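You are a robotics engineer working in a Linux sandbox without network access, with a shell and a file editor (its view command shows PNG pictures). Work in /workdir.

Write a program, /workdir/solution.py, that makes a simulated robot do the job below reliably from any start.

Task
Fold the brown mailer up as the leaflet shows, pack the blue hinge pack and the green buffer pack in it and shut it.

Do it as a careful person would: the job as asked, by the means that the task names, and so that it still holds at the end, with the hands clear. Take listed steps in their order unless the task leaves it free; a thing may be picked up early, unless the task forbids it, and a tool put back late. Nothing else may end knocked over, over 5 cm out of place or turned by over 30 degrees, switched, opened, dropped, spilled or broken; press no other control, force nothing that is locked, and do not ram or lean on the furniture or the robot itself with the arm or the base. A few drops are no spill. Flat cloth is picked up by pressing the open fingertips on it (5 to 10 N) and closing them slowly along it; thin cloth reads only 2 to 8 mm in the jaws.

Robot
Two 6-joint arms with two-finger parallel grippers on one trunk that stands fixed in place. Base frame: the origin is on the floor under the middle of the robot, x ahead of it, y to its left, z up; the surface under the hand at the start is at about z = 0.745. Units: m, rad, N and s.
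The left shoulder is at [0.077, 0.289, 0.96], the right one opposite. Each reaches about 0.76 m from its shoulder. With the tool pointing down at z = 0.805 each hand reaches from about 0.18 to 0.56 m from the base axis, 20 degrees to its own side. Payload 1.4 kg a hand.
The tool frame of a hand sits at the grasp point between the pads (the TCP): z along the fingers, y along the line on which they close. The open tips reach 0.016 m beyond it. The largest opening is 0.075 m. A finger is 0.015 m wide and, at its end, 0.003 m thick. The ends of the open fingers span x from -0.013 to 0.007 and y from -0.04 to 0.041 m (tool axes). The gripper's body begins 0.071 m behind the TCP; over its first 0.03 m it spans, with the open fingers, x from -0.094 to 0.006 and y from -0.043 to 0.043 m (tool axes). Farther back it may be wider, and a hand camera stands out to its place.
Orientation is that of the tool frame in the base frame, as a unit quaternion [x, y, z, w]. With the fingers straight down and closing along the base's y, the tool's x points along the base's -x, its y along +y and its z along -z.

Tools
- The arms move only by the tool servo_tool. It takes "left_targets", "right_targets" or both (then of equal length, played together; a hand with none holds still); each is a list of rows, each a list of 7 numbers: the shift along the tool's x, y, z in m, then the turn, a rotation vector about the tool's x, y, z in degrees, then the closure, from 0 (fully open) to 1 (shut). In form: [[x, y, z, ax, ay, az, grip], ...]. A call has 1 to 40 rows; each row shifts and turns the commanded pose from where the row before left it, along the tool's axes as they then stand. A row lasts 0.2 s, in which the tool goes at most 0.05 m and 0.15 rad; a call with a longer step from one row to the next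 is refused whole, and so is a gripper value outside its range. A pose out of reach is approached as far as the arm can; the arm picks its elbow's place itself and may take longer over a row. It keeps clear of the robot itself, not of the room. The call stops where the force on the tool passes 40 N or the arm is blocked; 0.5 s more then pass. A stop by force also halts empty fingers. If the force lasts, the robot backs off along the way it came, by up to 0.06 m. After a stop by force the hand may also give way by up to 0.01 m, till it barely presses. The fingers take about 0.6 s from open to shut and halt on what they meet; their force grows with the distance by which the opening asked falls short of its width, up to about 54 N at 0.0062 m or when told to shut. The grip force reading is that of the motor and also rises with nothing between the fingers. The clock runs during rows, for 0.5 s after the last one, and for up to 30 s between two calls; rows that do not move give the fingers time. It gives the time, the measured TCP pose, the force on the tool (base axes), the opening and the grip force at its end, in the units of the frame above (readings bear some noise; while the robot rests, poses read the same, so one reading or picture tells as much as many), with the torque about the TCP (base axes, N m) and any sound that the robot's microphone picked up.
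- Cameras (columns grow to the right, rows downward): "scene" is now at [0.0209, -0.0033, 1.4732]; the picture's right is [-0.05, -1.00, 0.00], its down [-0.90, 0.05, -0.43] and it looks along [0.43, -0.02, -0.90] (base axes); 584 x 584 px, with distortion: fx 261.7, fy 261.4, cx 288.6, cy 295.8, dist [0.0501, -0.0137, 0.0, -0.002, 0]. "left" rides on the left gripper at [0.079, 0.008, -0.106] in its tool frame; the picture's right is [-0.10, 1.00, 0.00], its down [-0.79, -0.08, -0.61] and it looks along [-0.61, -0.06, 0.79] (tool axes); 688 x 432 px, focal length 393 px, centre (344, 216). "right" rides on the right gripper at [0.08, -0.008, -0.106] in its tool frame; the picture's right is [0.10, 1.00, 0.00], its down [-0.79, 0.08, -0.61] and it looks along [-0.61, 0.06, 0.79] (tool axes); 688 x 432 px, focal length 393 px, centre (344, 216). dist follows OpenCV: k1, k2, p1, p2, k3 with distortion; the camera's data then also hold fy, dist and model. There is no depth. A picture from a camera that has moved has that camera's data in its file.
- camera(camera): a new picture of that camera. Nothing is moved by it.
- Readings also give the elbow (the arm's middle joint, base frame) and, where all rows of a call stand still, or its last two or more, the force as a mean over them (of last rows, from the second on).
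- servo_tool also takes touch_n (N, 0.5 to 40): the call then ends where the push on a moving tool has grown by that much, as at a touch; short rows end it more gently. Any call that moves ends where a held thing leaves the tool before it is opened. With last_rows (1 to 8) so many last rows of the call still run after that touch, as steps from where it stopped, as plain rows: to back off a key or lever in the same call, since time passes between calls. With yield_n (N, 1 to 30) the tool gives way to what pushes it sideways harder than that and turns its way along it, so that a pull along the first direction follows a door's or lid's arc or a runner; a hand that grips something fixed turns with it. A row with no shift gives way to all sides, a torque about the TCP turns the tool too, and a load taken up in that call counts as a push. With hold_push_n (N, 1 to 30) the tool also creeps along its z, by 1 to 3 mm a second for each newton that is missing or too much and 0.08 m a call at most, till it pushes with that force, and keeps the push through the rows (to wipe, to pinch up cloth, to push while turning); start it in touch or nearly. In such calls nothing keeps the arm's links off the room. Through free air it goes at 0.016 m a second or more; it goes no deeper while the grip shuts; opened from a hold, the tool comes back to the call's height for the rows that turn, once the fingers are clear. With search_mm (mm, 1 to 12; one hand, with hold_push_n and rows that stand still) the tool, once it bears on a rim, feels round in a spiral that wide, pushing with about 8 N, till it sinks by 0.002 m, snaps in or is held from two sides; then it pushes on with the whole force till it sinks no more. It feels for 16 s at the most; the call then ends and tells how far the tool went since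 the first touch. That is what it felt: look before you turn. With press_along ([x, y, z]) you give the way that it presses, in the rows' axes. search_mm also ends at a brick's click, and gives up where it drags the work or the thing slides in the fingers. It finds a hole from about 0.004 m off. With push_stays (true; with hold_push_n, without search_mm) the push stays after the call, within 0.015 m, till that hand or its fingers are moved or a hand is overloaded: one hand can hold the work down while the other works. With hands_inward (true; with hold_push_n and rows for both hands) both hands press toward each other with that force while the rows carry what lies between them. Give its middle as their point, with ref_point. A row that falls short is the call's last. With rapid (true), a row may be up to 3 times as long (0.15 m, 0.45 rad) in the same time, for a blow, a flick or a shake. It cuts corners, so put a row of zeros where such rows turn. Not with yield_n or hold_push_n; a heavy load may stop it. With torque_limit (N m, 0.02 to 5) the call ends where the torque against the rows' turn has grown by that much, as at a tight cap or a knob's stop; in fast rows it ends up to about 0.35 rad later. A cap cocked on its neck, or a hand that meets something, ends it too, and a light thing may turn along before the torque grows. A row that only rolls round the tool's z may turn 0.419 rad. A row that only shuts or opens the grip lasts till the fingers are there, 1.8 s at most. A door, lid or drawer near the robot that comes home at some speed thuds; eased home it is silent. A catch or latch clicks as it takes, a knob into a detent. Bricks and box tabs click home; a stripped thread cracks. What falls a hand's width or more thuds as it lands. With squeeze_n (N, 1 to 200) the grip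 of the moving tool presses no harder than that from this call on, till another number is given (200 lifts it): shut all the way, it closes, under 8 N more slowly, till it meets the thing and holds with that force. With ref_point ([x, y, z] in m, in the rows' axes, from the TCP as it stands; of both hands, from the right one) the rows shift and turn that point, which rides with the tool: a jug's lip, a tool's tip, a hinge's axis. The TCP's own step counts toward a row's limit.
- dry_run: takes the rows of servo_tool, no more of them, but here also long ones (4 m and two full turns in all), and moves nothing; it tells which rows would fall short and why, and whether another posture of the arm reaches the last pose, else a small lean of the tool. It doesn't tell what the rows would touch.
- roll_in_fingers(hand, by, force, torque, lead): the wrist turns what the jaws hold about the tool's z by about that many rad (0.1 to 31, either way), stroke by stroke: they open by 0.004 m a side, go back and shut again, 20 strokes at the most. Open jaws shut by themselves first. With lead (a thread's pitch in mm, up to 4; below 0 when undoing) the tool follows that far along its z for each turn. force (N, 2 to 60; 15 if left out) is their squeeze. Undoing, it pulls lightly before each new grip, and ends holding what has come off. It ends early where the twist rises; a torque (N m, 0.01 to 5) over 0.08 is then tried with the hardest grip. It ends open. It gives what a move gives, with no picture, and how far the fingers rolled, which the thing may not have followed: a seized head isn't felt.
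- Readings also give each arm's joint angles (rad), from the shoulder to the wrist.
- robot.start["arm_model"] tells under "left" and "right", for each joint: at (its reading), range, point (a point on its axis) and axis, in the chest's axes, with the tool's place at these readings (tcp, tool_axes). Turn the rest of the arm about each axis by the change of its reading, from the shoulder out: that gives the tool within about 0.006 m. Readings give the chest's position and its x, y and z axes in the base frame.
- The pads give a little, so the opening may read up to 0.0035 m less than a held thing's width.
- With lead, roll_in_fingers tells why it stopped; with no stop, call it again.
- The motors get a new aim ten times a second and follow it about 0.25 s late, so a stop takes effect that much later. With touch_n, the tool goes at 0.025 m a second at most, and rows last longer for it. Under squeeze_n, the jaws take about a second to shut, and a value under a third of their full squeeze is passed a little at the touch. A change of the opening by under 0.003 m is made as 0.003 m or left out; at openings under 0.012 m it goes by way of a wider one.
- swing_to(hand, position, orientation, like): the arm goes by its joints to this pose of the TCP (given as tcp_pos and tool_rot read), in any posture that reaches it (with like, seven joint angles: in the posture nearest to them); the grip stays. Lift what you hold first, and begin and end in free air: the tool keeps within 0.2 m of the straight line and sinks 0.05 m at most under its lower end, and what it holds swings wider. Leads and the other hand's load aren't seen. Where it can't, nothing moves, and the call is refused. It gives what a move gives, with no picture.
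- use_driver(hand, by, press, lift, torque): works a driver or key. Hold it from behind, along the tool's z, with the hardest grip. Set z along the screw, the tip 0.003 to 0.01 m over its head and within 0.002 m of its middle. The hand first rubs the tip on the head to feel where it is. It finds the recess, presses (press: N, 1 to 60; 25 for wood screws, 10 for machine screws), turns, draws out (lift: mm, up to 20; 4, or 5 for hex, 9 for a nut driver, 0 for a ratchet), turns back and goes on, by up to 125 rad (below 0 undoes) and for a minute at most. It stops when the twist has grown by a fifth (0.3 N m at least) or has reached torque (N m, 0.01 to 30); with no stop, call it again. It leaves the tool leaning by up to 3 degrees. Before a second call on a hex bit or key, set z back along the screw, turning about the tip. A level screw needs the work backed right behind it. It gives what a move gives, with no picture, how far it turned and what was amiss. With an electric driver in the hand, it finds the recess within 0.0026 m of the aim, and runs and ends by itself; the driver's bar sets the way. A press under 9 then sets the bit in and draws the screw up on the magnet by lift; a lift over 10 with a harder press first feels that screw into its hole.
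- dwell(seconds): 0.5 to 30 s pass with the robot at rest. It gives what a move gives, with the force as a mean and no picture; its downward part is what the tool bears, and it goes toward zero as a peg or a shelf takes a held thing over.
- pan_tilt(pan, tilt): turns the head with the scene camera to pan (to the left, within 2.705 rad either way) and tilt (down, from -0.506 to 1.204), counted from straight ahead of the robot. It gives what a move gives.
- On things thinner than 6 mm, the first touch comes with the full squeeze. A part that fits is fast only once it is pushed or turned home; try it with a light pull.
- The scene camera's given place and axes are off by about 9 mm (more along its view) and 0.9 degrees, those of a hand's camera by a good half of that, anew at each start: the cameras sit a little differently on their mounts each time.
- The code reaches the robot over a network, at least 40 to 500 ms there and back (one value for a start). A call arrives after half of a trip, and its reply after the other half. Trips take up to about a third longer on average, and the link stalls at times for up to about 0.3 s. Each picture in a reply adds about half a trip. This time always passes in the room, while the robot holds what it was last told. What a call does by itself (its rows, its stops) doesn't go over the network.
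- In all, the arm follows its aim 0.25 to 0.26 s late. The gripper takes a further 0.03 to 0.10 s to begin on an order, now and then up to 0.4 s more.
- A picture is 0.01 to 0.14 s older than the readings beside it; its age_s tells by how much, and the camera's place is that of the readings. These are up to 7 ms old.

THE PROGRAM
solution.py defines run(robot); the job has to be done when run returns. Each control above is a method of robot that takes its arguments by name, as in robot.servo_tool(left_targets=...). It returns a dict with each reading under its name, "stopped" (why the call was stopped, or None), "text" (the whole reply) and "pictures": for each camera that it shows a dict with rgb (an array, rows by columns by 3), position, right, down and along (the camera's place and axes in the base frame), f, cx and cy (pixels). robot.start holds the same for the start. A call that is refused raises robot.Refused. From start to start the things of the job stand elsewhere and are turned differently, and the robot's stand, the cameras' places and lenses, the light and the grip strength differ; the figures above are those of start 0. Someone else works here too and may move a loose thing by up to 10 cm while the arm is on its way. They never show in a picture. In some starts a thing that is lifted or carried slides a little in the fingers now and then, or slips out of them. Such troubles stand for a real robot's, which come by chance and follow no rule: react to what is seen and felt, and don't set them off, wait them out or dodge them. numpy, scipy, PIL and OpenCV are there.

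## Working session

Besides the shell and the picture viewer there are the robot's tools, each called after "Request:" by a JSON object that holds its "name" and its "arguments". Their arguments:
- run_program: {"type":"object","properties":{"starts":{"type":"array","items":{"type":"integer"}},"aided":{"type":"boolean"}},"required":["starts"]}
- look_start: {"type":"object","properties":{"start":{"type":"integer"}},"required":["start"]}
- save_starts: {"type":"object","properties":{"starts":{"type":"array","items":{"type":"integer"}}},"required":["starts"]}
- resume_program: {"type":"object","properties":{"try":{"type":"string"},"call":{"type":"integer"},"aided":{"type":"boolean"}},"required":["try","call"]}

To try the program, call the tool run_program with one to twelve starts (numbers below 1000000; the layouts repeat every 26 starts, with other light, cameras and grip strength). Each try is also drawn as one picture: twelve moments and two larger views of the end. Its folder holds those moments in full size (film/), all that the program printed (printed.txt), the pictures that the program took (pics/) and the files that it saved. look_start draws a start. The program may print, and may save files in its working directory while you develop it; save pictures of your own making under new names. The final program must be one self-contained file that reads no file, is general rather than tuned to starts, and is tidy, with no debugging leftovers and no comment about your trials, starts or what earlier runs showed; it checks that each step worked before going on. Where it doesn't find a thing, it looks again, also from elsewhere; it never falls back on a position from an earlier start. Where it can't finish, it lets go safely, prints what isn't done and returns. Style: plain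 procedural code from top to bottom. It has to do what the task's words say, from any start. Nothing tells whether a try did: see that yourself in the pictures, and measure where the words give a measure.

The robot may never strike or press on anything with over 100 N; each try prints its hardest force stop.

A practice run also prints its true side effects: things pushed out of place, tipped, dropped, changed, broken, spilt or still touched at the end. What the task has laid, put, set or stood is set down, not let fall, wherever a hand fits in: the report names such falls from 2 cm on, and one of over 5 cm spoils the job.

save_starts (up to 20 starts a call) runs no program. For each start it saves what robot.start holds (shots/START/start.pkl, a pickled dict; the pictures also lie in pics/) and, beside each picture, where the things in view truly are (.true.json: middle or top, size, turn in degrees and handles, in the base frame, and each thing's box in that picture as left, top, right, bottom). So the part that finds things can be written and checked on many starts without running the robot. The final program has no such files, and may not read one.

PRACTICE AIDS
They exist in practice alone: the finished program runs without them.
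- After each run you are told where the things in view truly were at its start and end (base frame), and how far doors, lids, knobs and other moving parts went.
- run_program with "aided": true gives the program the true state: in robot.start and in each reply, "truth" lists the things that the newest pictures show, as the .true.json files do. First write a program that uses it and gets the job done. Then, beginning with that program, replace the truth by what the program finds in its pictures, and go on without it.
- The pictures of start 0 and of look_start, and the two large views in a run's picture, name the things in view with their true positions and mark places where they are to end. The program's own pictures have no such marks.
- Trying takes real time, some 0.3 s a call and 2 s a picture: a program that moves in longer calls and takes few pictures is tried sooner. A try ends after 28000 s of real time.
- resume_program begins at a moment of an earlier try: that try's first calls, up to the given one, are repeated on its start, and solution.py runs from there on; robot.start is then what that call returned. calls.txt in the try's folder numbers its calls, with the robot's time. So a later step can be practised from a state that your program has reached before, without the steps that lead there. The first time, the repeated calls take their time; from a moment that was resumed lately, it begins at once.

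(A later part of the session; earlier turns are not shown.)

Request:
{"name": "run_program", "arguments": {"starts": [132,133,134,135,136,137,138,139,140,141,142,143], "aided": true}}

```text
start 132: the program ran to its end; ended at 1216 s after 460 calls; force stops 0; side effects: none; picture: runs/095_start132/film.png
truly, at the start (base frame, m): brown mailer middle [0.375, -0.025, 0.746], turned -90.0 degrees; blue hinge pack middle [0.44, 0.312, 0.755], turned 83.0 degrees; brown mailer inside top [0.379, -0.025, 0.748], turned -90.0 degrees; green buffer pack middle [0.389, -0.379, 0.754], turned -79.0 degrees; brown mailer left front ear middle [0.276, 0.11, 0.746], turned to -0.0 degrees (shut 90.0, open 0.0); brown mailer left outer wall middle [0.375, 0.117, 0.746], turned to 0.0 degrees (shut 90.0, open 0.0); brown mailer left wall top middle [0.375, 0.155, 0.746], turned to 0.0 degrees (shut 90.0, open 0.0); brown mailer left inner wall middle [0.375, 0.192, 0.746], turned to 0.0 degrees (shut 90.0, open 0.0); brown mailer front wall middle [0.275, -0.025, 0.746], turned to 0.0 degrees (shut 90.0, open 0.0); brown mailer left back ear middle [0.474, 0.11, 0.746], turned to 0.0 degrees (shut 90.0, open 0.0); brown mailer right front ear middle [0.276, -0.16, 0.746], turned to -0.0 degrees (shut 90.0, open 0.0); brown mailer right outer wall middle [0.375, -0.167, 0.746], turned to 0.0 degrees (shut 90.0, open 0.0); brown mailer right wall top middle [0.375, -0.205, 0.746], turned to 0.0 degrees (shut 90.0, open 0.0); brown mailer right inner wall middle [0.375, -0.242, 0.746], turned to 0.0 degrees (shut 90.0, open 0.0); brown mailer back wall middle [0.476, -0.025, 0.746], turned to -0.0 degrees (shut 90.0, open 0.0); brown mailer right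 back ear middle [0.474, -0.16, 0.746], turned to 0.0 degrees (shut 90.0, open 0.0)
truly, at the end (base frame, m): brown mailer left wall top middle [0.411, 0.106, 0.815], turned to 88.6 degrees (shut 90.0, open 0.0); brown mailer right wall top middle [0.408, -0.104, 0.815], turned to 89.9 degrees (shut 90.0, open 0.0); brown mailer left outer wall middle [0.411, 0.11, 0.781], turned to 89.6 degrees (shut 90.0, open 0.0); brown mailer left inner wall middle [0.411, 0.102, 0.781], turned to 90.8 degrees (shut 90.0, open 0.0); brown mailer left lid wing middle [0.411, 0.097, 0.787], turned to 92.9 degrees (shut 90.0, open 0.0); brown mailer right outer wall middle [0.408, -0.108, 0.781], turned to 89.6 degrees (shut 90.0, open 0.0); brown mailer right inner wall middle [0.408, -0.1, 0.781], turned to 89.5 degrees (shut 90.0, open 0.0); brown mailer right lid wing middle [0.409, -0.095, 0.787], turned to 92.5 degrees (shut 90.0, open 0.0); brown mailer front wall middle [0.343, 0.002, 0.78], turned to 89.2 degrees (shut 90.0, open 0.0); brown mailer lid middle [0.41, 0.001, 0.812], turned to 90.9 degrees (shut 90.0, open 0.0)
truly, parts that move: brown mailer left front ear turns from 90 (shut) to 0 (open) degrees: -0 at the start, -2.3 to 123.5 on the way, 89.6 at the end; brown mailer left outer wall turns from 90 (shut) to 0 (open) degrees: 0 at the start, 0 to 95.2 on the way, 89.6 at the end; brown mailer left wall top turns from 90 (shut) to 0 (open) degrees: 0 at the start, -0.3 to 90.6 on the way, 88.6 at the end; brown mailer left inner wall turns from 90 (shut) to 0 (open) degrees: 0 at the start, 0 to 109.1 on the way, 90.8 at the end; brown mailer front wall turns from 90 (shut) to 0 (open) degrees: 0 at the start, 0 to 136.2 on the way, 89.2 at the end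; brown mailer left back ear turns from 90 (shut) to 0 (open) degrees: 0 at the start, -12.7 to 129.3 on the way, 89.6 at the end; brown mailer right front ear turns from 90 (shut) to 0 (open) degrees: -0 at the start, -2.3 to 156 on the way, 89.6 at the end; brown mailer right outer wall turns from 90 (shut) to 0 (open) degrees: 0 at the start, 0 to 90.4 on the way, 89.6 at the end

start 133: the program ran to its end; ended at 1168 s after 456 calls; force stops 0; side effects: none; picture: runs/095_start133/film.png
truly, at the start (base frame, m): brown mailer middle [0.375, 0.025, 0.746], turned -90.0 degrees; blue hinge pack middle [0.428, 0.361, 0.755], turned -105.0 degrees; brown mailer inside top [0.379, 0.025, 0.748], turned -90.0 degrees; green buffer pack middle [0.412, -0.336, 0.754], turned -91.0 degrees; brown mailer right front ear middle [0.276, -0.11, 0.746], turned to -0.0 degrees (shut 90.0, open 0.0); brown mailer right outer wall middle [0.375, -0.117, 0.746], turned to 0.0 degrees (shut 90.0, open 0.0); brown mailer right wall top middle [0.375, -0.155, 0.746], turned to 0.0 degrees (shut 90.0, open 0.0); brown mailer right inner wall middle [0.375, -0.192, 0.746], turned to 0.0 degrees (shut 90.0, open 0.0); brown mailer left front ear middle [0.276, 0.16, 0.746], turned to -0.0 degrees (shut 90.0, open 0.0); brown mailer left outer wall middle [0.375, 0.167, 0.746], turned to 0.0 degrees (shut 90.0, open 0.0); brown mailer left wall top middle [0.375, 0.205, 0.746], turned to 0.0 degrees (shut 90.0, open 0.0); brown mailer front wall middle [0.275, 0.025, 0.746], turned to 0.0 degrees (shut 90.0, open 0.0); brown mailer left inner wall middle [0.375, 0.242, 0.746], turned to 0.0 degrees (shut 90.0, open 0.0); brown mailer right back ear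 middle [0.474, -0.11, 0.746], turned to 0.0 degrees (shut 90.0, open 0.0); brown mailer left back ear middle [0.474, 0.16, 0.746], turned to 0.0 degrees (shut 90.0, open 0.0); brown mailer back wall middle [0.476, 0.025, 0.746], turned to -0.0 degrees (shut 90.0, open 0.0)
truly, at the end (base frame, m): brown mailer left wall top middle [0.398, 0.099, 0.815], turned to 89.4 degrees (shut 90.0, open 0.0); brown mailer right wall top middle [0.401, -0.112, 0.815], turned to 86.4 degrees (shut 90.0, open 0.0); brown mailer left outer wall middle [0.398, 0.102, 0.781], turned to 89.6 degrees (shut 90.0, open 0.0); brown mailer right outer wall middle [0.401, -0.115, 0.781], turned to 89.6 degrees (shut 90.0, open 0.0); brown mailer left inner wall middle [0.398, 0.095, 0.781], turned to 90.0 degrees (shut 90.0, open 0.0); brown mailer right inner wall middle [0.401, -0.108, 0.781], turned to 92.9 degrees (shut 90.0, open 0.0); brown mailer left lid wing middle [0.398, 0.09, 0.787], turned to 90.1 degrees (shut 90.0, open 0.0); brown mailer right lid wing middle [0.401, -0.102, 0.787], turned to 93.0 degrees (shut 90.0, open 0.0); brown mailer front wall middle [0.332, -0.008, 0.78], turned to 89.3 degrees (shut 90.0, open 0.0); brown mailer lid middle [0.4, -0.007, 0.812], turned to 90.9 degrees (shut 90.0, open 0.0)
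truly, parts that move: brown mailer right front ear turns from 90 (shut) to 0 (open) degrees: -0 at the start, -3.6 to 125.9 on the way, 89.6 at the end; brown mailer right outer wall turns from 90 (shut) to 0 (open) degrees: 0 at the start, 0 to 94.5 on the way, 89.6 at the end; brown mailer right wall top turns from 90 (shut) to 0 (open) degrees: 0 at the start, -0.3 to 89.7 on the way, 86.4 at the end; brown mailer right inner wall turns from 90 (shut) to 0 (open) degrees: 0 at the start, 0 to 107.2 on the way, 92.9 at the end; brown mailer left front ear turns from 90 (shut) to 0 (open) degrees: -0 at the start, -3.6 to 154.7 on the way, 89.6 at the end; brown mailer left outer wall turns from 90 (shut) to 0 (open) degrees: 0 at the start, 0 to 90.4 on the way, 89.6 at the end; brown mailer left wall top turns from 90 (shut) to 0 (open) degrees: 0 at the start, 0 to 97.3 on the way, 89.4 at the end; brown mailer front wall turns from 90 (shut) to 0 (open) degrees: 0 at the start, 0 to 137.2 on the way, 89.3 at the end

start 134: the program ran to its end; ended at 1217 s after 474 calls; force stops 1, the hardest at 40 N; side effects: none; picture: runs/095_start134/film.png
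truly, at the start (base frame, m): brown mailer middle [0.325, 0.075, 0.746], turned -90.0 degrees; blue hinge pack middle [0.386, 0.435, 0.755], turned -170.0 degrees; brown mailer inside top [0.329, 0.075, 0.748], turned -90.0 degrees; green buffer pack middle [0.31, -0.275, 0.754], turned -87.0 degrees; brown mailer right front ear middle [0.226, -0.06, 0.746], turned to -0.0 degrees (shut 90.0, open 0.0); brown mailer right outer wall middle [0.325, -0.067, 0.746], turned to 0.0 degrees (shut 90.0, open 0.0); brown mailer right wall top middle [0.325, -0.105, 0.746], turned to 0.0 degrees (shut 90.0, open 0.0); brown mailer right inner wall middle [0.325, -0.142, 0.746], turned to 0.0 degrees (shut 90.0, open 0.0); brown mailer front wall middle [0.225, 0.075, 0.746], turned to 0.0 degrees (shut 90.0, open 0.0); brown mailer right back ear middle [0.424, -0.06, 0.746], turned to 0.0 degrees (shut 90.0, open 0.0); brown mailer back wall middle [0.426, 0.075, 0.746], turned to -0.0 degrees (shut 90.0, open 0.0); brown mailer left inner wall middle [0.325, 0.292, 0.746], turned to 0.0 degrees (shut 90.0, open 0.0); brown mailer right lid wing middle [0.526, -0.048, 0.746], turned to 0.0 degrees (shut 90.0, open 0.0); brown mailer left front ear middle [0.226, 0.21, 0.746], turned to -0.0 degrees (shut 90.0, open 0.0); brown mailer left wall top middle [0.325, 0.255, 0.746], turned to 0.0 degrees (shut 90.0, open 0.0); brown mailer left outer wall middle [0.325, 0.217, 0.746], turned to 0.0 degrees (shut 90.0, open 0.0)
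truly, at the end (base frame, m): brown mailer left wall top middle [0.422, 0.103, 0.814], turned to 90.9 degrees (shut 90.0, open 0.0); brown mailer right wall top middle [0.427, -0.108, 0.815], turned to 89.4 degrees (shut 90.0, open 0.0); brown mailer left outer wall middle [0.422, 0.106, 0.781], turned to 89.6 degrees (shut 90.0, open 0.0); brown mailer left inner wall middle [0.422, 0.099, 0.781], turned to 88.5 degrees (shut 90.0, open 0.0); brown mailer left lid wing middle [0.422, 0.094, 0.787], turned to 92.3 degrees (shut 90.0, open 0.0); brown mailer right outer wall middle [0.427, -0.111, 0.781], turned to 89.6 degrees (shut 90.0, open 0.0); brown mailer right inner wall middle [0.426, -0.104, 0.781], turned to 90.0 degrees (shut 90.0, open 0.0); brown mailer right lid wing middle [0.426, -0.098, 0.787], turned to 93.0 degrees (shut 90.0, open 0.0); brown mailer front wall middle [0.357, -0.004, 0.78], turned to 89.2 degrees (shut 90.0, open 0.0); brown mailer lid middle [0.424, -0.002, 0.812], turned to 90.9 degrees (shut 90.0, open 0.0)
truly, parts that move: brown mailer right front ear turns from 90 (shut) to 0 (open) degrees: -0 at the start, -4.2 to 125.8 on the way, 89.6 at the end; brown mailer right outer wall turns from 90 (shut) to 0 (open) degrees: 0 at the start, 0 to 94.7 on the way, 89.6 at the end; brown mailer right wall top turns from 90 (shut) to 0 (open) degrees: 0 at the start, -0.6 to 91 on the way, 89.4 at the end; brown mailer right inner wall turns from 90 (shut) to 0 (open) degrees: 0 at the start, -0.5 to 104.3 on the way, 90 at the end; brown mailer front wall turns from 90 (shut) to 0 (open) degrees: 0 at the start, 0 to 137.6 on the way, 89.2 at the end; brown mailer right back ear turns from 90 (shut) to 0 (open) degrees: 0 at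 the start, -15.2 to 128.5 on the way, 89.6 at the end; brown mailer back wall turns from 90 (shut) to 0 (open) degrees: -0 at the start, -0 to 142.8 on the way, 91.1 at the end; brown mailer left inner wall turns from 90 (shut) to 0 (open) degrees: 0 at the start, 0 to 106.3 on the way, 88.5 at the end

start 135: the program ran to its end; ended at 1154 s after 443 calls; force stops 0; side effects: none; picture: runs/095_start135/film.png
truly, at the start (base frame, m): brown mailer middle [0.292, 0.075, 0.746], turned -90.0 degrees; blue hinge pack middle [0.351, 0.436, 0.755], turned 17.0 degrees; brown mailer inside top [0.296, 0.075, 0.748], turned -90.0 degrees; green buffer pack middle [0.305, -0.242, 0.754], turned -79.0 degrees; brown mailer right outer wall middle [0.291, -0.067, 0.746], turned to 0.0 degrees (shut 90.0, open 0.0); brown mailer right front ear middle [0.192, -0.059, 0.746], turned to -0.0 degrees (shut 90.0, open 0.0); brown mailer right wall top middle [0.291, -0.104, 0.746], turned to 0.0 degrees (shut 90.0, open 0.0); brown mailer front wall middle [0.191, 0.076, 0.746], turned to 0.0 degrees (shut 90.0, open 0.0); brown mailer right back ear middle [0.39, -0.06, 0.746], turned to 0.0 degrees (shut 90.0, open 0.0); brown mailer right inner wall middle [0.29, -0.141, 0.746], turned to 0.0 degrees (shut 90.0, open 0.0); brown mailer back wall middle [0.392, 0.075, 0.746], turned to -0.0 degrees (shut 90.0, open 0.0); brown mailer left outer wall middle [0.292, 0.218, 0.746], turned to 0.0 degrees (shut 90.0, open 0.0); brown mailer left wall top middle [0.292, 0.255, 0.746], turned to 0.0 degrees (shut 90.0, open 0.0); brown mailer left front ear middle [0.193, 0.211, 0.746], turned to -0.0 degrees (shut 90.0, open 0.0); brown mailer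 left inner wall middle [0.293, 0.292, 0.746], turned to 0.0 degrees (shut 90.0, open 0.0); brown mailer left back ear middle [0.391, 0.21, 0.746], turned to 0.0 degrees (shut 90.0, open 0.0)
truly, at the end (base frame, m): brown mailer left wall top middle [0.4, 0.102, 0.814], turned to 90.4 degrees (shut 90.0, open 0.0); brown mailer right wall top middle [0.399, -0.109, 0.815], turned to 89.9 degrees (shut 90.0, open 0.0); brown mailer left outer wall middle [0.4, 0.105, 0.781], turned to 89.6 degrees (shut 90.0, open 0.0); brown mailer left inner wall middle [0.4, 0.098, 0.781], turned to 88.9 degrees (shut 90.0, open 0.0); brown mailer left lid wing middle [0.4, 0.092, 0.787], turned to 93.3 degrees (shut 90.0, open 0.0); brown mailer right outer wall middle [0.399, -0.112, 0.781], turned to 89.6 degrees (shut 90.0, open 0.0); brown mailer right inner wall middle [0.399, -0.105, 0.781], turned to 89.5 degrees (shut 90.0, open 0.0); brown mailer right lid wing middle [0.399, -0.098, 0.787], turned to 94.9 degrees (shut 90.0, open 0.0); brown mailer front wall middle [0.333, -0.003, 0.78], turned to 89.3 degrees (shut 90.0, open 0.0); brown mailer lid middle [0.4, -0.003, 0.812], turned to 90.9 degrees (shut 90.0, open 0.0)
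truly, parts that move: brown mailer right outer wall turns from 90 (shut) to 0 (open) degrees: 0 at the start, -0.1 to 95 on the way, 89.6 at the end; brown mailer right front ear turns from 90 (shut) to 0 (open) degrees: -0 at the start, -2.8 to 125 on the way, 89.6 at the end; brown mailer right wall top turns from 90 (shut) to 0 (open) degrees: 0 at the start, -0.3 to 90.8 on the way, 89.9 at the end; brown mailer front wall turns from 90 (shut) to 0 (open) degrees: 0 at the start, 0 to 136.6 on the way, 89.3 at the end; brown mailer right back ear turns from 90 (shut) to 0 (open) degrees: 0 at the start, -15.4 to 127.8 on the way, 89.6 at the end; brown mailer right inner wall turns from 90 (shut) to 0 (open) degrees: 0 at the start, 0 to 101.9 on the way, 89.5 at the end; brown mailer back wall turns from 90 (shut) to 0 (open) degrees: -0 at the start, -0 to 142.2 on the way, 91 at the end; brown mailer left outer wall turns from 90 (shut) to 0 (open) degrees: 0 at the start, 0 to 90.4 on the way, 89.6 at the end

start 136: the program ran to its end; ended at 1229 s after 455 calls; force stops 0; side effects: none; picture: runs/095_start136/film.png
truly, at the start (base frame, m): brown mailer middle [0.375, -0.075, 0.746], turned -90.0 degrees; blue hinge pack middle [0.377, 0.276, 0.755], turned -119.0 degrees; brown mailer inside top [0.379, -0.075, 0.748], turned -90.0 degrees; green buffer pack middle [0.406, -0.422, 0.754], turned -82.0 degrees; brown mailer right outer wall middle [0.375, -0.217, 0.746], turned to 0.0 degrees (shut 90.0, open 0.0); brown mailer left front ear middle [0.276, 0.06, 0.746], turned to -0.0 degrees (shut 90.0, open 0.0); brown mailer left outer wall middle [0.375, 0.067, 0.746], turned to 0.0 degrees (shut 90.0, open 0.0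); brown mailer right wall top middle [0.375, -0.255, 0.746], turned to 0.0 degrees (shut 90.0, open 0.0); brown mailer left wall top middle [0.375, 0.105, 0.746], turned to 0.0 degrees (shut 90.0, open 0.0); brown mailer right front ear middle [0.276, -0.21, 0.746], turned to -0.0 degrees (shut 90.0, open 0.0); brown mailer left inner wall middle [0.375, 0.142, 0.746], turned to 0.0 degrees (shut 90.0, open 0.0); brown mailer right inner wall middle [0.375, -0.292, 0.746], turned to 0.0 degrees (shut 90.0, open 0.0); brown mailer right back ear middle [0.474, -0.21, 0.746], turned to 0.0 degrees (shut 90.0, open 0.0); brown mailer front wall middle [0.275, -0.075, 0.746], turned to 0.0 degrees (shut 90.0, open 0.0); brown mailer left back ear middle [0.474, 0.06, 0.746], turned to 0.0 degrees (shut 90.0, open 0.0); brown mailer back wall middle [0.476, -0.075, 0.746], turned to -0.0 degrees (shut 90.0, open 0.0)
truly, at the end (base frame, m): brown mailer right wall top middle [0.417, -0.094, 0.815], turned to 88.5 degrees (shut 90.0, open 0.0); brown mailer left wall top middle [0.407, 0.116, 0.815], turned to 86.3 degrees (shut 90.0, open 0.0); brown mailer right outer wall middle [0.417, -0.097, 0.781], turned to 89.6 degrees (shut 90.0, open 0.0); brown mailer left outer wall middle [0.407, 0.12, 0.781], turned to 89.6 degrees (shut 90.0, open 0.0); brown mailer right inner wall middle [0.417, -0.09, 0.781], turned to 90.9 degrees (shut 90.0, open 0.0); brown mailer right lid wing middle [0.417, -0.085, 0.787], turned to 92.1 degrees (shut 90.0, open 0.0); brown mailer left inner wall middle [0.407, 0.113, 0.781], turned to 93.1 degrees (shut 90.0, open 0.0); brown mailer left lid wing middle [0.407, 0.106, 0.787], turned to 93.9 degrees (shut 90.0, open 0.0); brown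 mailer front wall middle [0.345, 0.008, 0.78], turned to 89.2 degrees (shut 90.0, open 0.0); brown mailer lid middle [0.412, 0.011, 0.812], turned to 90.9 degrees (shut 90.0, open 0.0)
truly, parts that move: brown mailer right outer wall turns from 90 (shut) to 0 (open) degrees: 0 at the start, -0.2 to 90.4 on the way, 89.6 at the end; brown mailer left front ear turns from 90 (shut) to 0 (open) degrees: -0 at the start, -4 to 125.2 on the way, 89.6 at the end; brown mailer left outer wall turns from 90 (shut) to 0 (open) degrees: 0 at the start, -0.1 to 94.8 on the way, 89.6 at the end; brown mailer right wall top turns from 90 (shut) to 0 (open) degrees: 0 at the start, 0 to 97.4 on the way, 88.5 at the end; brown mailer left wall top turns from 90 (shut) to 0 (open) degrees: 0 at the start, -0.3 to 89.3 on the way, 86.3 at the end; brown mailer right front ear turns from 90 (shut) to 0 (open) degrees: -0 at the start, -4 to 154.6 on the way, 89.6 at the end; brown mailer left inner wall turns from 90 (shut) to 0 (open) degrees: 0 at the start, 0 to 112 on the way, 93.1 at the end; brown mailer right inner wall turns from 90 (shut) to 0 (open) degrees: 0 at the start, 0 to 110.9 on the way, 90.9 at the end

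start 137: the program ran to its end; ended at 1274 s after 479 calls; force stops 1, the hardest at 40 N; side effects: none; picture: runs/095_start137/film.png
truly, at the start (base frame, m): brown mailer middle [0.425, 0.025, 0.746], turned -90.0 degrees; blue hinge pack middle [0.427, 0.366, 0.755], turned -179.0 degrees; brown mailer inside top [0.429, 0.025, 0.748], turned -90.0 degrees; green buffer pack middle [0.433, -0.329, 0.754], turned -121.0 degrees; brown mailer right front ear middle [0.326, -0.11, 0.746], turned to -0.0 degrees (shut 90.0, open 0.0); brown mailer right outer wall middle [0.425, -0.117, 0.746], turned to 0.0 degrees (shut 90.0, open 0.0); brown mailer right wall top middle [0.425, -0.155, 0.746], turned to 0.0 degrees (shut 90.0, open 0.0); brown mailer right inner wall middle [0.425, -0.192, 0.746], turned to 0.0 degrees (shut 90.0, open 0.0); brown mailer front wall middle [0.325, 0.025, 0.746], turned to 0.0 degrees (shut 90.0, open 0.0); brown mailer left front ear middle [0.326, 0.16, 0.746], turned to -0.0 degrees (shut 90.0, open 0.0); brown mailer right back ear middle [0.524, -0.11, 0.746], turned to 0.0 degrees (shut 90.0, open 0.0); brown mailer left outer wall middle [0.425, 0.167, 0.746], turned to 0.0 degrees (shut 90.0, open 0.0); brown mailer left wall top middle [0.425, 0.205, 0.746], turned to 0.0 degrees (shut 90.0, open 0.0); brown mailer left inner wall middle [0.425, 0.242, 0.746], turned to 0.0 degrees (shut 90.0, open 0.0); brown mailer back wall middle [0.526, 0.025, 0.746], turned to -0.0 degrees (shut 90.0, open 0.0); brown mailer left back ear middle [0.524, 0.16, 0.746], turned to 0.0 degrees (shut 90.0, open 0.0)
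truly, at the end (base frame, m): brown mailer right wall top middle [0.421, -0.109, 0.815], turned to 89.0 degrees (shut 90.0, open 0.0); brown mailer left wall top middle [0.412, 0.101, 0.815], turned to 89.8 degrees (shut 90.0, open 0.0); brown mailer right outer wall middle [0.421, -0.113, 0.781], turned to 89.6 degrees (shut 90.0, open 0.0); brown mailer left outer wall middle [0.412, 0.104, 0.781], turned to 89.6 degrees (shut 90.0, open 0.0); brown mailer right inner wall middle [0.42, -0.106, 0.781], turned to 90.4 degrees (shut 90.0, open 0.0); brown mailer right lid wing middle [0.42, -0.1, 0.787], turned to 92.9 degrees (shut 90.0, open 0.0); brown mailer left inner wall middle [0.412, 0.097, 0.781], turned to 89.6 degrees (shut 90.0, open 0.0); brown mailer left lid wing middle [0.412, 0.092, 0.787], turned to 92.2 degrees (shut 90.0, open 0.0); brown mailer front wall middle [0.349, -0.007, 0.78], turned to 89.2 degrees (shut 90.0, open 0.0); brown mailer lid middle [0.416, -0.004, 0.812], turned to 90.9 degrees (shut 90.0, open 0.0)
truly, parts that move: brown mailer right front ear turns from 90 (shut) to 0 (open) degrees: -0 at the start, -4 to 123.7 on the way, 89.6 at the end; brown mailer right outer wall turns from 90 (shut) to 0 (open) degrees: 0 at the start, 0 to 95.1 on the way, 89.6 at the end; brown mailer right wall top turns from 90 (shut) to 0 (open) degrees: 0 at the start, -0.2 to 91.2 on the way, 89 at the end; brown mailer right inner wall turns from 90 (shut) to 0 (open) degrees: 0 at the start, 0 to 106.6 on the way, 90.4 at the end; brown mailer front wall turns from 90 (shut) to 0 (open) degrees: 0 at the start, 0 to 137.5 on the way, 89.2 at the end; brown mailer left front ear turns from 90 (shut) to 0 (open) degrees: -0 at the start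, -4 to 153.4 on the way, 89.6 at the end; brown mailer right back ear turns from 90 (shut) to 0 (open) degrees: 0 at the start, -14.4 to 131.7 on the way, 89.6 at the end; brown mailer left outer wall turns from 90 (shut) to 0 (open) degrees: 0 at the start, 0 to 90.4 on the way, 89.6 at the end

start 138: the program ran to its end; ended at 938 s after 404 calls; force stops 0; side effects: none; picture: runs/095_start138/film.png
truly, at the start (base frame, m): brown mailer middle [0.375, -0.025, 0.746], turned -90.0 degrees; blue hinge pack middle [0.415, 0.324, 0.755], turned 0.0 degrees; brown mailer inside top [0.379, -0.025, 0.748], turned -90.0 degrees; green buffer pack middle [0.36, -0.349, 0.754], turned -101.0 degrees; brown mailer left front ear middle [0.276, 0.11, 0.746], turned to -0.0 degrees (shut 90.0, open 0.0); brown mailer left outer wall middle [0.375, 0.117, 0.746], turned to 0.0 degrees (shut 90.0, open 0.0); brown mailer left wall top middle [0.375, 0.155, 0.746], turned to 0.0 degrees (shut 90.0, open 0.0); brown mailer left inner wall middle [0.375, 0.192, 0.746], turned to 0.0 degrees (shut 90.0, open 0.0); brown mailer front wall middle [0.275, -0.025, 0.746], turned to 0.0 degrees (shut 90.0, open 0.0); brown mailer left back ear middle [0.474, 0.11, 0.746], turned to 0.0 degrees (shut 90.0, open 0.0); brown mailer right front ear middle [0.276, -0.16, 0.746], turned to -0.0 degrees (shut 90.0, open 0.0); brown mailer right outer wall middle [0.375, -0.167, 0.746], turned to 0.0 degrees (shut 90.0, open 0.0); brown mailer right wall top middle [0.375, -0.205, 0.746], turned to 0.0 degrees (shut 90.0, open 0.0); brown mailer back wall middle [0.476, -0.025, 0.746], turned to -0.0 degrees (shut 90.0, open 0.0); brown mailer right inner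 wall middle [0.375, -0.242, 0.746], turned to 0.0 degrees (shut 90.0, open 0.0); brown mailer left lid wing middle [0.576, 0.098, 0.746], turned to 0.0 degrees (shut 90.0, open 0.0)
truly, at the end (base frame, m): brown mailer middle [0.404, 0.01, 0.746], turned -89.0 degrees; blue hinge pack middle [0.405, 0.29, 0.755], turned 2.0 degrees; brown mailer inside top [0.408, 0.01, 0.748], turned -89.0 degrees; green buffer pack middle [0.36, -0.349, 0.754], turned -101.0 degrees; brown mailer right lid wing middle [0.474, -0.112, 0.881], turned to 0.0 degrees (shut 90.0, open 0.0); brown mailer right wall top middle [0.406, -0.095, 0.815], turned to 88.3 degrees (shut 90.0, open 0.0); brown mailer left lid wing middle [0.471, 0.133, 0.881], turned to -1.3 degrees (shut 90.0, open 0.0); brown mailer left wall top middle [0.403, 0.115, 0.815], turned to 86.6 degrees (shut 90.0, open 0.0); brown mailer right outer wall middle [0.406, -0.099, 0.781], turned to 89.6 degrees (shut 90.0, open 0.0); brown mailer left outer wall middle [0.403, 0.118, 0.781], turned to 89.6 degrees (shut 90.0, open 0.0); brown mailer right inner wall middle [0.406, -0.091, 0.781], turned to 91.1 degrees (shut 90.0, open 0.0); brown mailer left inner wall middle [0.403, 0.111, 0.781], turned to 92.8 degrees (shut 90.0, open 0.0); brown mailer front wall middle [0.337, 0.009, 0.78], turned to 89.2 degrees (shut 90.0, open 0.0); brown mailer tuck flap middle [0.473, 0.011, 0.975], turned to 0.0 degrees (shut 90.0, open 0.0); brown mailer lid middle [0.472, 0.011, 0.879], turned to 0.3 degrees (shut 90.0, open 0.0)
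truly, parts that move: brown mailer left front ear turns from 90 (shut) to 0 (open) degrees: -0 at the start, -3.3 to 126 on the way, 89.6 at the end; brown mailer left outer wall turns from 90 (shut) to 0 (open) degrees: 0 at the start, -0.1 to 94.3 on the way, 89.6 at the end; brown mailer left wall top turns from 90 (shut) to 0 (open) degrees: 0 at the start, -0.3 to 89.3 on the way, 86.6 at the end; brown mailer left inner wall turns from 90 (shut) to 0 (open) degrees: 0 at the start, 0 to 110.3 on the way, 92.8 at the end; brown mailer front wall turns from 90 (shut) to 0 (open) degrees: 0 at the start, 0 to 136.9 on the way, 89.2 at the end; brown mailer left back ear turns from 90 (shut) to 0 (open) degrees: 0 at the start, -13.3 to 128 on the way, 89.6 at the end; brown mailer right front ear turns from 90 (shut) to 0 (open) degrees: -0 at the start, -3.3 to 155.2 on the way, 89.6 at the end; brown mailer right outer wall turns from 90 (shut) to 0 (open) degrees: 0 at the start, 0 to 90.4 on the way, 89.6 at the end
Not done, because the blue hinge pack sits badly in the jaws: packing the blue hinge pack, packing the green buffer pack, folding the tuck flap, folding in the left wing, folding in the right wing, tipping the lid, shutting the lid

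start 139: the program ran to its end; ended at 1202 s after 456 calls; force stops 0; side effects: none; picture: runs/095_start139/film.png
truly, at the start (base frame, m): brown mailer middle [0.425, -0.025, 0.746], turned -90.0 degrees; blue hinge pack middle [0.4, 0.334, 0.755], turned 59.0 degrees; brown mailer inside top [0.429, -0.025, 0.748], turned -90.0 degrees; green buffer pack middle [0.457, -0.368, 0.754], turned -97.0 degrees; brown mailer right front ear middle [0.326, -0.16, 0.746], turned to -0.0 degrees (shut 90.0, open 0.0); brown mailer left front ear middle [0.326, 0.11, 0.746], turned to -0.0 degrees (shut 90.0, open 0.0); brown mailer right outer wall middle [0.425, -0.167, 0.746], turned to 0.0 degrees (shut 90.0, open 0.0); brown mailer front wall middle [0.325, -0.025, 0.746], turned to 0.0 degrees (shut 90.0, open 0.0); brown mailer right wall top middle [0.425, -0.205, 0.746], turned to 0.0 degrees (shut 90.0, open 0.0); brown mailer right inner wall middle [0.425, -0.242, 0.746], turned to 0.0 degrees (shut 90.0, open 0.0); brown mailer left outer wall middle [0.425, 0.117, 0.746], turned to 0.0 degrees (shut 90.0, open 0.0); brown mailer left wall top middle [0.425, 0.155, 0.746], turned to 0.0 degrees (shut 90.0, open 0.0); brown mailer left inner wall middle [0.425, 0.192, 0.746], turned to 0.0 degrees (shut 90.0, open 0.0); brown mailer right back ear middle [0.524, -0.16, 0.746], turned to 0.0 degrees (shut 90.0, open 0.0); brown mailer back wall middle [0.526, -0.025, 0.746], turned to -0.0 degrees (shut 90.0, open 0.0); brown mailer left back ear middle [0.524, 0.11, 0.746], turned to 0.0 degrees (shut 90.0, open 0.0)
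truly, at the end (base frame, m): brown mailer left wall top middle [0.428, 0.096, 0.815], turned to 87.0 degrees (shut 90.0, open 0.0); brown mailer left outer wall middle [0.428, 0.1, 0.781], turned to 89.6 degrees (shut 90.0, open 0.0); brown mailer left inner wall middle [0.428, 0.093, 0.781], turned to 92.4 degrees (shut 90.0, open 0.0); brown mailer left lid wing middle [0.427, 0.087, 0.787], turned to 92.9 degrees (shut 90.0, open 0.0); brown mailer right wall top middle [0.421, -0.114, 0.815], turned to 89.1 degrees (shut 90.0, open 0.0); brown mailer right outer wall middle [0.421, -0.117, 0.781], turned to 89.6 degrees (shut 90.0, open 0.0); brown mailer right inner wall middle [0.421, -0.11, 0.781], turned to 90.3 degrees (shut 90.0, open 0.0); brown mailer right lid wing middle [0.421, -0.105, 0.787], turned to 90.9 degrees (shut 90.0, open 0.0); brown mailer front wall middle [0.357, -0.007, 0.78], turned to 89.2 degrees (shut 90.0, open 0.0); brown mailer lid middle [0.425, -0.009, 0.812], turned to 90.9 degrees (shut 90.0, open 0.0)
truly, parts that move: brown mailer right front ear turns from 90 (shut) to 0 (open) degrees: -0 at the start, -2.7 to 153.3 on the way, 89.6 at the end; brown mailer left front ear turns from 90 (shut) to 0 (open) degrees: -0 at the start, -2.7 to 123 on the way, 89.6 at the end; brown mailer right outer wall turns from 90 (shut) to 0 (open) degrees: 0 at the start, 0 to 90.4 on the way, 89.6 at the end; brown mailer front wall turns from 90 (shut) to 0 (open) degrees: 0 at the start, 0 to 136.5 on the way, 89.2 at the end; brown mailer right wall top turns from 90 (shut) to 0 (open) degrees: 0 at the start, 0 to 94.2 on the way, 89.1 at the end; brown mailer right inner wall turns from 90 (shut) to 0 (open) degrees: 0 at the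 start, 0 to 111.1 on the way, 90.3 at the end; brown mailer left outer wall turns from 90 (shut) to 0 (open) degrees: 0 at the start, -0.1 to 95 on the way, 89.6 at the end; brown mailer left wall top turns from 90 (shut) to 0 (open) degrees: 0 at the start, -0.2 to 91.2 on the way, 87 at the end
  ret = _var(a, axis=axis, dtype=dtype, out=out, ddof=ddof,
  arrmean = um.true_divide(arrmean, div, out=arrmean,
  ret = ret.dtype.type(ret / rcount)

start 140: the program ran to its end; ended at 1151 s after 441 calls; force stops 0; side effects: none; picture: runs/095_start140/film.png
truly, at the start (base frame, m): brown mailer middle [0.375, -0.025, 0.746], turned -90.0 degrees; blue hinge pack middle [0.356, 0.336, 0.755], turned -169.0 degrees; brown mailer inside top [0.379, -0.025, 0.748], turned -90.0 degrees; green buffer pack middle [0.397, -0.375, 0.754], turned -105.0 degrees; brown mailer left front ear middle [0.276, 0.11, 0.746], turned to -0.0 degrees (shut 90.0, open 0.0); brown mailer left outer wall middle [0.375, 0.117, 0.746], turned to 0.0 degrees (shut 90.0, open 0.0); brown mailer left wall top middle [0.375, 0.155, 0.746], turned to 0.0 degrees (shut 90.0, open 0.0); brown mailer left inner wall middle [0.375, 0.192, 0.746], turned to 0.0 degrees (shut 90.0, open 0.0); brown mailer right front ear middle [0.276, -0.16, 0.746], turned to -0.0 degrees (shut 90.0, open 0.0); brown mailer right outer wall middle [0.375, -0.167, 0.746], turned to 0.0 degrees (shut 90.0, open 0.0); brown mailer front wall middle [0.275, -0.025, 0.746], turned to 0.0 degrees (shut 90.0, open 0.0); brown mailer right wall top middle [0.375, -0.205, 0.746], turned to 0.0 degrees (shut 90.0, open 0.0); brown mailer left back ear middle [0.474, 0.11, 0.746], turned to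 0.0 degrees (shut 90.0, open 0.0); brown mailer right inner wall middle [0.375, -0.242, 0.746], turned to 0.0 degrees (shut 90.0, open 0.0); brown mailer right back ear middle [0.474, -0.16, 0.746], turned to 0.0 degrees (shut 90.0, open 0.0); brown mailer back wall middle [0.476, -0.025, 0.746], turned to -0.0 degrees (shut 90.0, open 0.0)
truly, at the end (base frame, m): brown mailer right wall top middle [0.421, -0.091, 0.814], turned to 90.5 degrees (shut 90.0, open 0.0); brown mailer left wall top middle [0.414, 0.12, 0.815], turned to 88.2 degrees (shut 90.0, open 0.0); brown mailer right outer wall middle [0.421, -0.094, 0.781], turned to 89.6 degrees (shut 90.0, open 0.0); brown mailer left outer wall middle [0.413, 0.123, 0.781], turned to 89.6 degrees (shut 90.0, open 0.0); brown mailer right inner wall middle [0.421, -0.087, 0.781], turned to 88.9 degrees (shut 90.0, open 0.0); brown mailer right lid wing middle [0.421, -0.081, 0.787], turned to 92.6 degrees (shut 90.0, open 0.0); brown mailer left inner wall middle [0.414, 0.116, 0.781], turned to 91.2 degrees (shut 90.0, open 0.0); brown mailer left lid wing middle [0.414, 0.112, 0.787], turned to 89.1 degrees (shut 90.0, open 0.0); brown mailer front wall middle [0.35, 0.012, 0.78], turned to 89.2 degrees (shut 90.0, open 0.0); brown mailer lid middle [0.417, 0.015, 0.812], turned to 90.9 degrees (shut 90.0, open 0.0)
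truly, parts that move: brown mailer left front ear turns from 90 (shut) to 0 (open) degrees: -0 at the start, -3.7 to 124.5 on the way, 89.6 at the end; brown mailer left outer wall turns from 90 (shut) to 0 (open) degrees: 0 at the start, 0 to 94.1 on the way, 89.6 at the end; brown mailer left wall top turns from 90 (shut) to 0 (open) degrees: 0 at the start, -0.3 to 90.2 on the way, 88.2 at the end; brown mailer left inner wall turns from 90 (shut) to 0 (open) degrees: 0 at the start, 0 to 107.3 on the way, 91.2 at the end; brown mailer right front ear turns from 90 (shut) to 0 (open) degrees: -0 at the start, -3.7 to 157.2 on the way, 89.6 at the end; brown mailer right outer wall turns from 90 (shut) to 0 (open) degrees: 0 at the start, -0.4 to 90.4 on the way, 89.6 at the end; brown mailer front wall turns from 90 (shut) to 0 (open) degrees: 0 at the start, 0 to 137.3 on the way, 89.2 at the end; brown mailer right wall top turns from 90 (shut) to 0 (open) degrees: 0 at the start, 0 to 98.8 on the way, 90.5 at the end

start 141: the program ran to its end; ended at 1127 s after 431 calls; force stops 0; side effects: none; picture: runs/095_start141/film.png
truly, at the start (base frame, m): brown mailer middle [0.375, 0.025, 0.746], turned -90.0 degrees; blue hinge pack middle [0.356, 0.391, 0.755], turned -23.0 degrees; brown mailer inside top [0.379, 0.025, 0.748], turned -90.0 degrees; green buffer pack middle [0.392, -0.323, 0.754], turned -87.0 degrees; brown mailer right front ear middle [0.276, -0.11, 0.746], turned to -0.0 degrees (shut 90.0, open 0.0); brown mailer right outer wall middle [0.375, -0.117, 0.746], turned to 0.0 degrees (shut 90.0, open 0.0); brown mailer right wall top middle [0.375, -0.155, 0.746], turned to 0.0 degrees (shut 90.0, open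 0.0); brown mailer right inner wall middle [0.375, -0.192, 0.746], turned to 0.0 degrees (shut 90.0, open 0.0); brown mailer left wall top middle [0.375, 0.205, 0.746], turned to 0.0 degrees (shut 90.0, open 0.0); brown mailer left outer wall middle [0.375, 0.167, 0.746], turned to 0.0 degrees (shut 90.0, open 0.0); brown mailer left inner wall middle [0.375, 0.242, 0.746], turned to 0.0 degrees (shut 90.0, open 0.0); brown mailer left front ear middle [0.276, 0.16, 0.746], turned to -0.0 degrees (shut 90.0, open 0.0); brown mailer front wall middle [0.275, 0.025, 0.746], turned to 0.0 degrees (shut 90.0, open 0.0); brown mailer right back ear middle [0.474, -0.11, 0.746], turned to 0.0 degrees (shut 90.0, open 0.0); brown mailer left back ear middle [0.474, 0.16, 0.746], turned to 0.0 degrees (shut 90.0, open 0.0); brown mailer back wall middle [0.476, 0.025, 0.746], turned to -0.0 degrees (shut 90.0, open 0.0)
truly, at the end (base frame, m): brown mailer left wall top middle [0.412, 0.11, 0.814], turned to 90.6 degrees (shut 90.0, open 0.0); brown mailer right wall top middle [0.421, -0.1, 0.815], turned to 86.3 degrees (shut 90.0, open 0.0); brown mailer left outer wall middle [0.412, 0.113, 0.781], turned to 89.6 degrees (shut 90.0, open 0.0); brown mailer right outer wall middle [0.421, -0.104, 0.781], turned to 89.6 degrees (shut 90.0, open 0.0); brown mailer left inner wall middle [0.412, 0.106, 0.781], turned to 88.8 degrees (shut 90.0, open 0.0); brown mailer left lid wing middle [0.412, 0.101, 0.787], turned to 92.4 degrees (shut 90.0, open 0.0); brown mailer right inner wall middle [0.42, -0.097, 0.781], turned to 93.1 degrees (shut 90.0, open 0.0); brown mailer right lid wing middle [0.42, -0.09, 0.787], turned to 94.4 degrees (shut 90.0, open 0.0); brown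 mailer front wall middle [0.349, 0.002, 0.78], turned to 89.2 degrees (shut 90.0, open 0.0); brown mailer lid middle [0.416, 0.005, 0.812], turned to 90.9 degrees (shut 90.0, open 0.0)
truly, parts that move: brown mailer right front ear turns from 90 (shut) to 0 (open) degrees: -0 at the start, -3.9 to 123.1 on the way, 89.6 at the end; brown mailer right outer wall turns from 90 (shut) to 0 (open) degrees: 0 at the start, -0.1 to 95.2 on the way, 89.6 at the end; brown mailer right wall top turns from 90 (shut) to 0 (open) degrees: 0 at the start, -0.2 to 89.9 on the way, 86.3 at the end; brown mailer right inner wall turns from 90 (shut) to 0 (open) degrees: 0 at the start, 0 to 112.2 on the way, 93.1 at the end; brown mailer left wall top turns from 90 (shut) to 0 (open) degrees: 0 at the start, 0 to 93.3 on the way, 90.6 at the end; brown mailer left outer wall turns from 90 (shut) to 0 (open) degrees: 0 at the start, 0 to 90.4 on the way, 89.6 at the end; brown mailer left inner wall turns from 90 (shut) to 0 (open) degrees: 0 at the start, 0 to 107.8 on the way, 88.8 at the end; brown mailer left front ear turns from 90 (shut) to 0 (open) degrees: -0 at the start, -3.9 to 154.6 on the way, 89.6 at the end

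start 142: the program ran to its end; ended at 1260 s after 459 calls; force stops 0; side effects: none; picture: runs/095_start142/film.png
truly, at the start (base frame, m): brown mailer middle [0.325, 0.125, 0.746], turned -90.0 degrees; blue hinge pack middle [0.307, 0.475, 0.755], turned 52.0 degrees; brown mailer inside top [0.329, 0.125, 0.748], turned -90.0 degrees; green buffer pack middle [0.338, -0.23, 0.754], turned -95.0 degrees; brown mailer right front ear middle [0.226, -0.01, 0.746], turned to -0.0 degrees (shut 90.0, open 0.0); brown mailer right outer wall middle [0.325, -0.017, 0.746], turned to 0.0 degrees (shut 90.0, open 0.0); brown mailer right wall top middle [0.325, -0.055, 0.746], turned to 0.0 degrees (shut 90.0, open 0.0); brown mailer right inner wall middle [0.325, -0.092, 0.746], turned to 0.0 degrees (shut 90.0, open 0.0); brown mailer right back ear middle [0.424, -0.01, 0.746], turned to 0.0 degrees (shut 90.0, open 0.0); brown mailer front wall middle [0.225, 0.125, 0.746], turned to 0.0 degrees (shut 90.0, open 0.0); brown mailer left inner wall middle [0.325, 0.342, 0.746], turned to 0.0 degrees (shut 90.0, open 0.0); brown mailer left wall top middle [0.325, 0.305, 0.746], turned to 0.0 degrees (shut 90.0, open 0.0); brown mailer left outer wall middle [0.325, 0.267, 0.746], turned to 0.0 degrees (shut 90.0, open 0.0); brown mailer left front ear middle [0.226, 0.26, 0.746], turned to -0.0 degrees (shut 90.0, open 0.0); brown mailer left back ear middle [0.424, 0.26, 0.746], turned to 0.0 degrees (shut 90.0, open 0.0); brown mailer back wall middle [0.426, 0.125, 0.746], turned to -0.0 degrees (shut 90.0, open 0.0)
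truly, at the end (base frame, m): brown mailer left wall top middle [0.409, 0.11, 0.814], turned to 90.9 degrees (shut 90.0, open 0.0); brown mailer right wall top middle [0.418, -0.1, 0.815], turned to 86.8 degrees (shut 90.0, open 0.0); brown mailer left outer wall middle [0.409, 0.113, 0.781], turned to 89.6 degrees (shut 90.0, open 0.0); brown mailer left inner wall middle [0.409, 0.106, 0.781], turned to 88.4 degrees (shut 90.0, open 0.0); brown mailer right outer wall middle [0.419, -0.103, 0.781], turned to 89.6 degrees (shut 90.0, open 0.0); brown mailer left lid wing middle [0.41, 0.101, 0.787], turned to 92.4 degrees (shut 90.0, open 0.0); brown mailer right inner wall middle [0.418, -0.096, 0.781], turned to 92.6 degrees (shut 90.0, open 0.0); brown mailer right lid wing middle [0.418, -0.09, 0.787], turned to 93.4 degrees (shut 90.0, open 0.0); brown mailer front wall middle [0.347, 0.002, 0.78], turned to 89.2 degrees (shut 90.0, open 0.0); brown mailer lid middle [0.414, 0.005, 0.812], turned to 90.9 degrees (shut 90.0, open 0.0)
truly, parts that move: brown mailer right front ear turns from 90 (shut) to 0 (open) degrees: -0 at the start, -3 to 124.6 on the way, 89.6 at the end; brown mailer right outer wall turns from 90 (shut) to 0 (open) degrees: 0 at the start, 0 to 94.8 on the way, 89.6 at the end; brown mailer right wall top turns from 90 (shut) to 0 (open) degrees: 0 at the start, -0.2 to 89.8 on the way, 86.8 at the end; brown mailer right inner wall turns from 90 (shut) to 0 (open) degrees: 0 at the start, 0 to 113 on the way, 92.6 at the end; brown mailer right back ear turns from 90 (shut) to 0 (open) degrees: 0 at the start, -15.1 to 129.4 on the way, 89.6 at the end; brown mailer front wall turns from 90 (shut) to 0 (open) degrees: 0 at the start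, 0 to 136.7 on the way, 89.2 at the end; brown mailer left inner wall turns from 90 (shut) to 0 (open) degrees: 0 at the start, 0 to 108.6 on the way, 88.4 at the end; brown mailer left wall top turns from 90 (shut) to 0 (open) degrees: 0 at the start, 0 to 94.3 on the way, 90.9 at the end

start 143: the program ran to its end; ended at 1250 s after 447 calls; force stops 0; side effects: none; picture: runs/095_start143/film.png
truly, at the start (base frame, m): brown mailer middle [0.425, 0.125, 0.746], turned -90.0 degrees; blue hinge pack middle [0.457, 0.447, 0.755], turned -93.0 degrees; brown mailer inside top [0.429, 0.125, 0.748], turned -90.0 degrees; green buffer pack middle [0.494, -0.211, 0.754], turned -84.0 degrees; brown mailer left inner wall middle [0.425, 0.342, 0.746], turned to 0.0 degrees (shut 90.0, open 0.0); brown mailer left front ear middle [0.326, 0.26, 0.746], turned to -0.0 degrees (shut 90.0, open 0.0); brown mailer left wall top middle [0.425, 0.305, 0.746], turned to 0.0 degrees (shut 90.0, open 0.0); brown mailer right inner wall middle [0.425, -0.092, 0.746], turned to 0.0 degrees (shut 90.0, open 0.0); brown mailer left outer wall middle [0.425, 0.267, 0.746], turned to 0.0 degrees (shut 90.0, open 0.0); brown mailer right wall top middle [0.425, -0.055, 0.746], turned to 0.0 degrees (shut 90.0, open 0.0); brown mailer right front ear middle [0.326, -0.01, 0.746], turned to -0.0 degrees (shut 90.0, open 0.0)
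truly, at the end (base frame, m): brown mailer right wall top middle [0.407, -0.096, 0.815], turned to 87.6 degrees (shut 90.0, open 0.0); brown mailer left wall top middle [0.396, 0.114, 0.815], turned to 89.7 degrees (shut 90.0, open 0.0); brown mailer right outer wall middle [0.407, -0.1, 0.781], turned to 89.6 degrees (shut 90.0, open 0.0); brown mailer right inner wall middle [0.407, -0.092, 0.781], turned to 91.8 degrees (shut 90.0, open 0.0); brown mailer left outer wall middle [0.396, 0.117, 0.781], turned to 89.6 degrees (shut 90.0, open 0.0); brown mailer right lid wing middle [0.407, -0.086, 0.787], turned to 94.3 degrees (shut 90.0, open 0.0); brown mailer left inner wall middle [0.396, 0.11, 0.781], turned to 89.7 degrees (shut 90.0, open 0.0); brown mailer left lid wing middle [0.397, 0.105, 0.787], turned to 91.6 degrees (shut 90.0, open 0.0); brown mailer front wall middle [0.335, 0.005, 0.78], turned to 89.2 degrees (shut 90.0, open 0.0); brown mailer lid middle [0.402, 0.009, 0.812], turned to 90.9 degrees (shut 90.0, open 0.0)
truly, parts that move: brown mailer left inner wall turns from 90 (shut) to 0 (open) degrees: 0 at the start, 0 to 108.1 on the way, 89.7 at the end; brown mailer left front ear turns from 90 (shut) to 0 (open) degrees: -0 at the start, -4.9 to 153.9 on the way, 89.6 at the end; brown mailer left wall top turns from 90 (shut) to 0 (open) degrees: 0 at the start, 0 to 95.9 on the way, 89.7 at the end; brown mailer right inner wall turns from 90 (shut) to 0 (open) degrees: 0 at the start, 0 to 112.5 on the way, 91.8 at the end; brown mailer left outer wall turns from 90 (shut) to 0 (open) degrees: 0 at the start, 0 to 90.4 on the way, 89.6 at the end; brown mailer right wall top turns from 90 (shut) to 0 (open) degrees: 0 at the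 start, -0.2 to 90.3 on the way, 87.6 at the end; brown mailer right front ear turns from 90 (shut) to 0 (open) degrees: -0 at the start, -4.9 to 122.1 on the way, 89.6 at the end; brown mailer left back ear turns from 90 (shut) to 0 (open) degrees: 0 at the start, -1 to 154.1 on the way, 89.6 at the end
```

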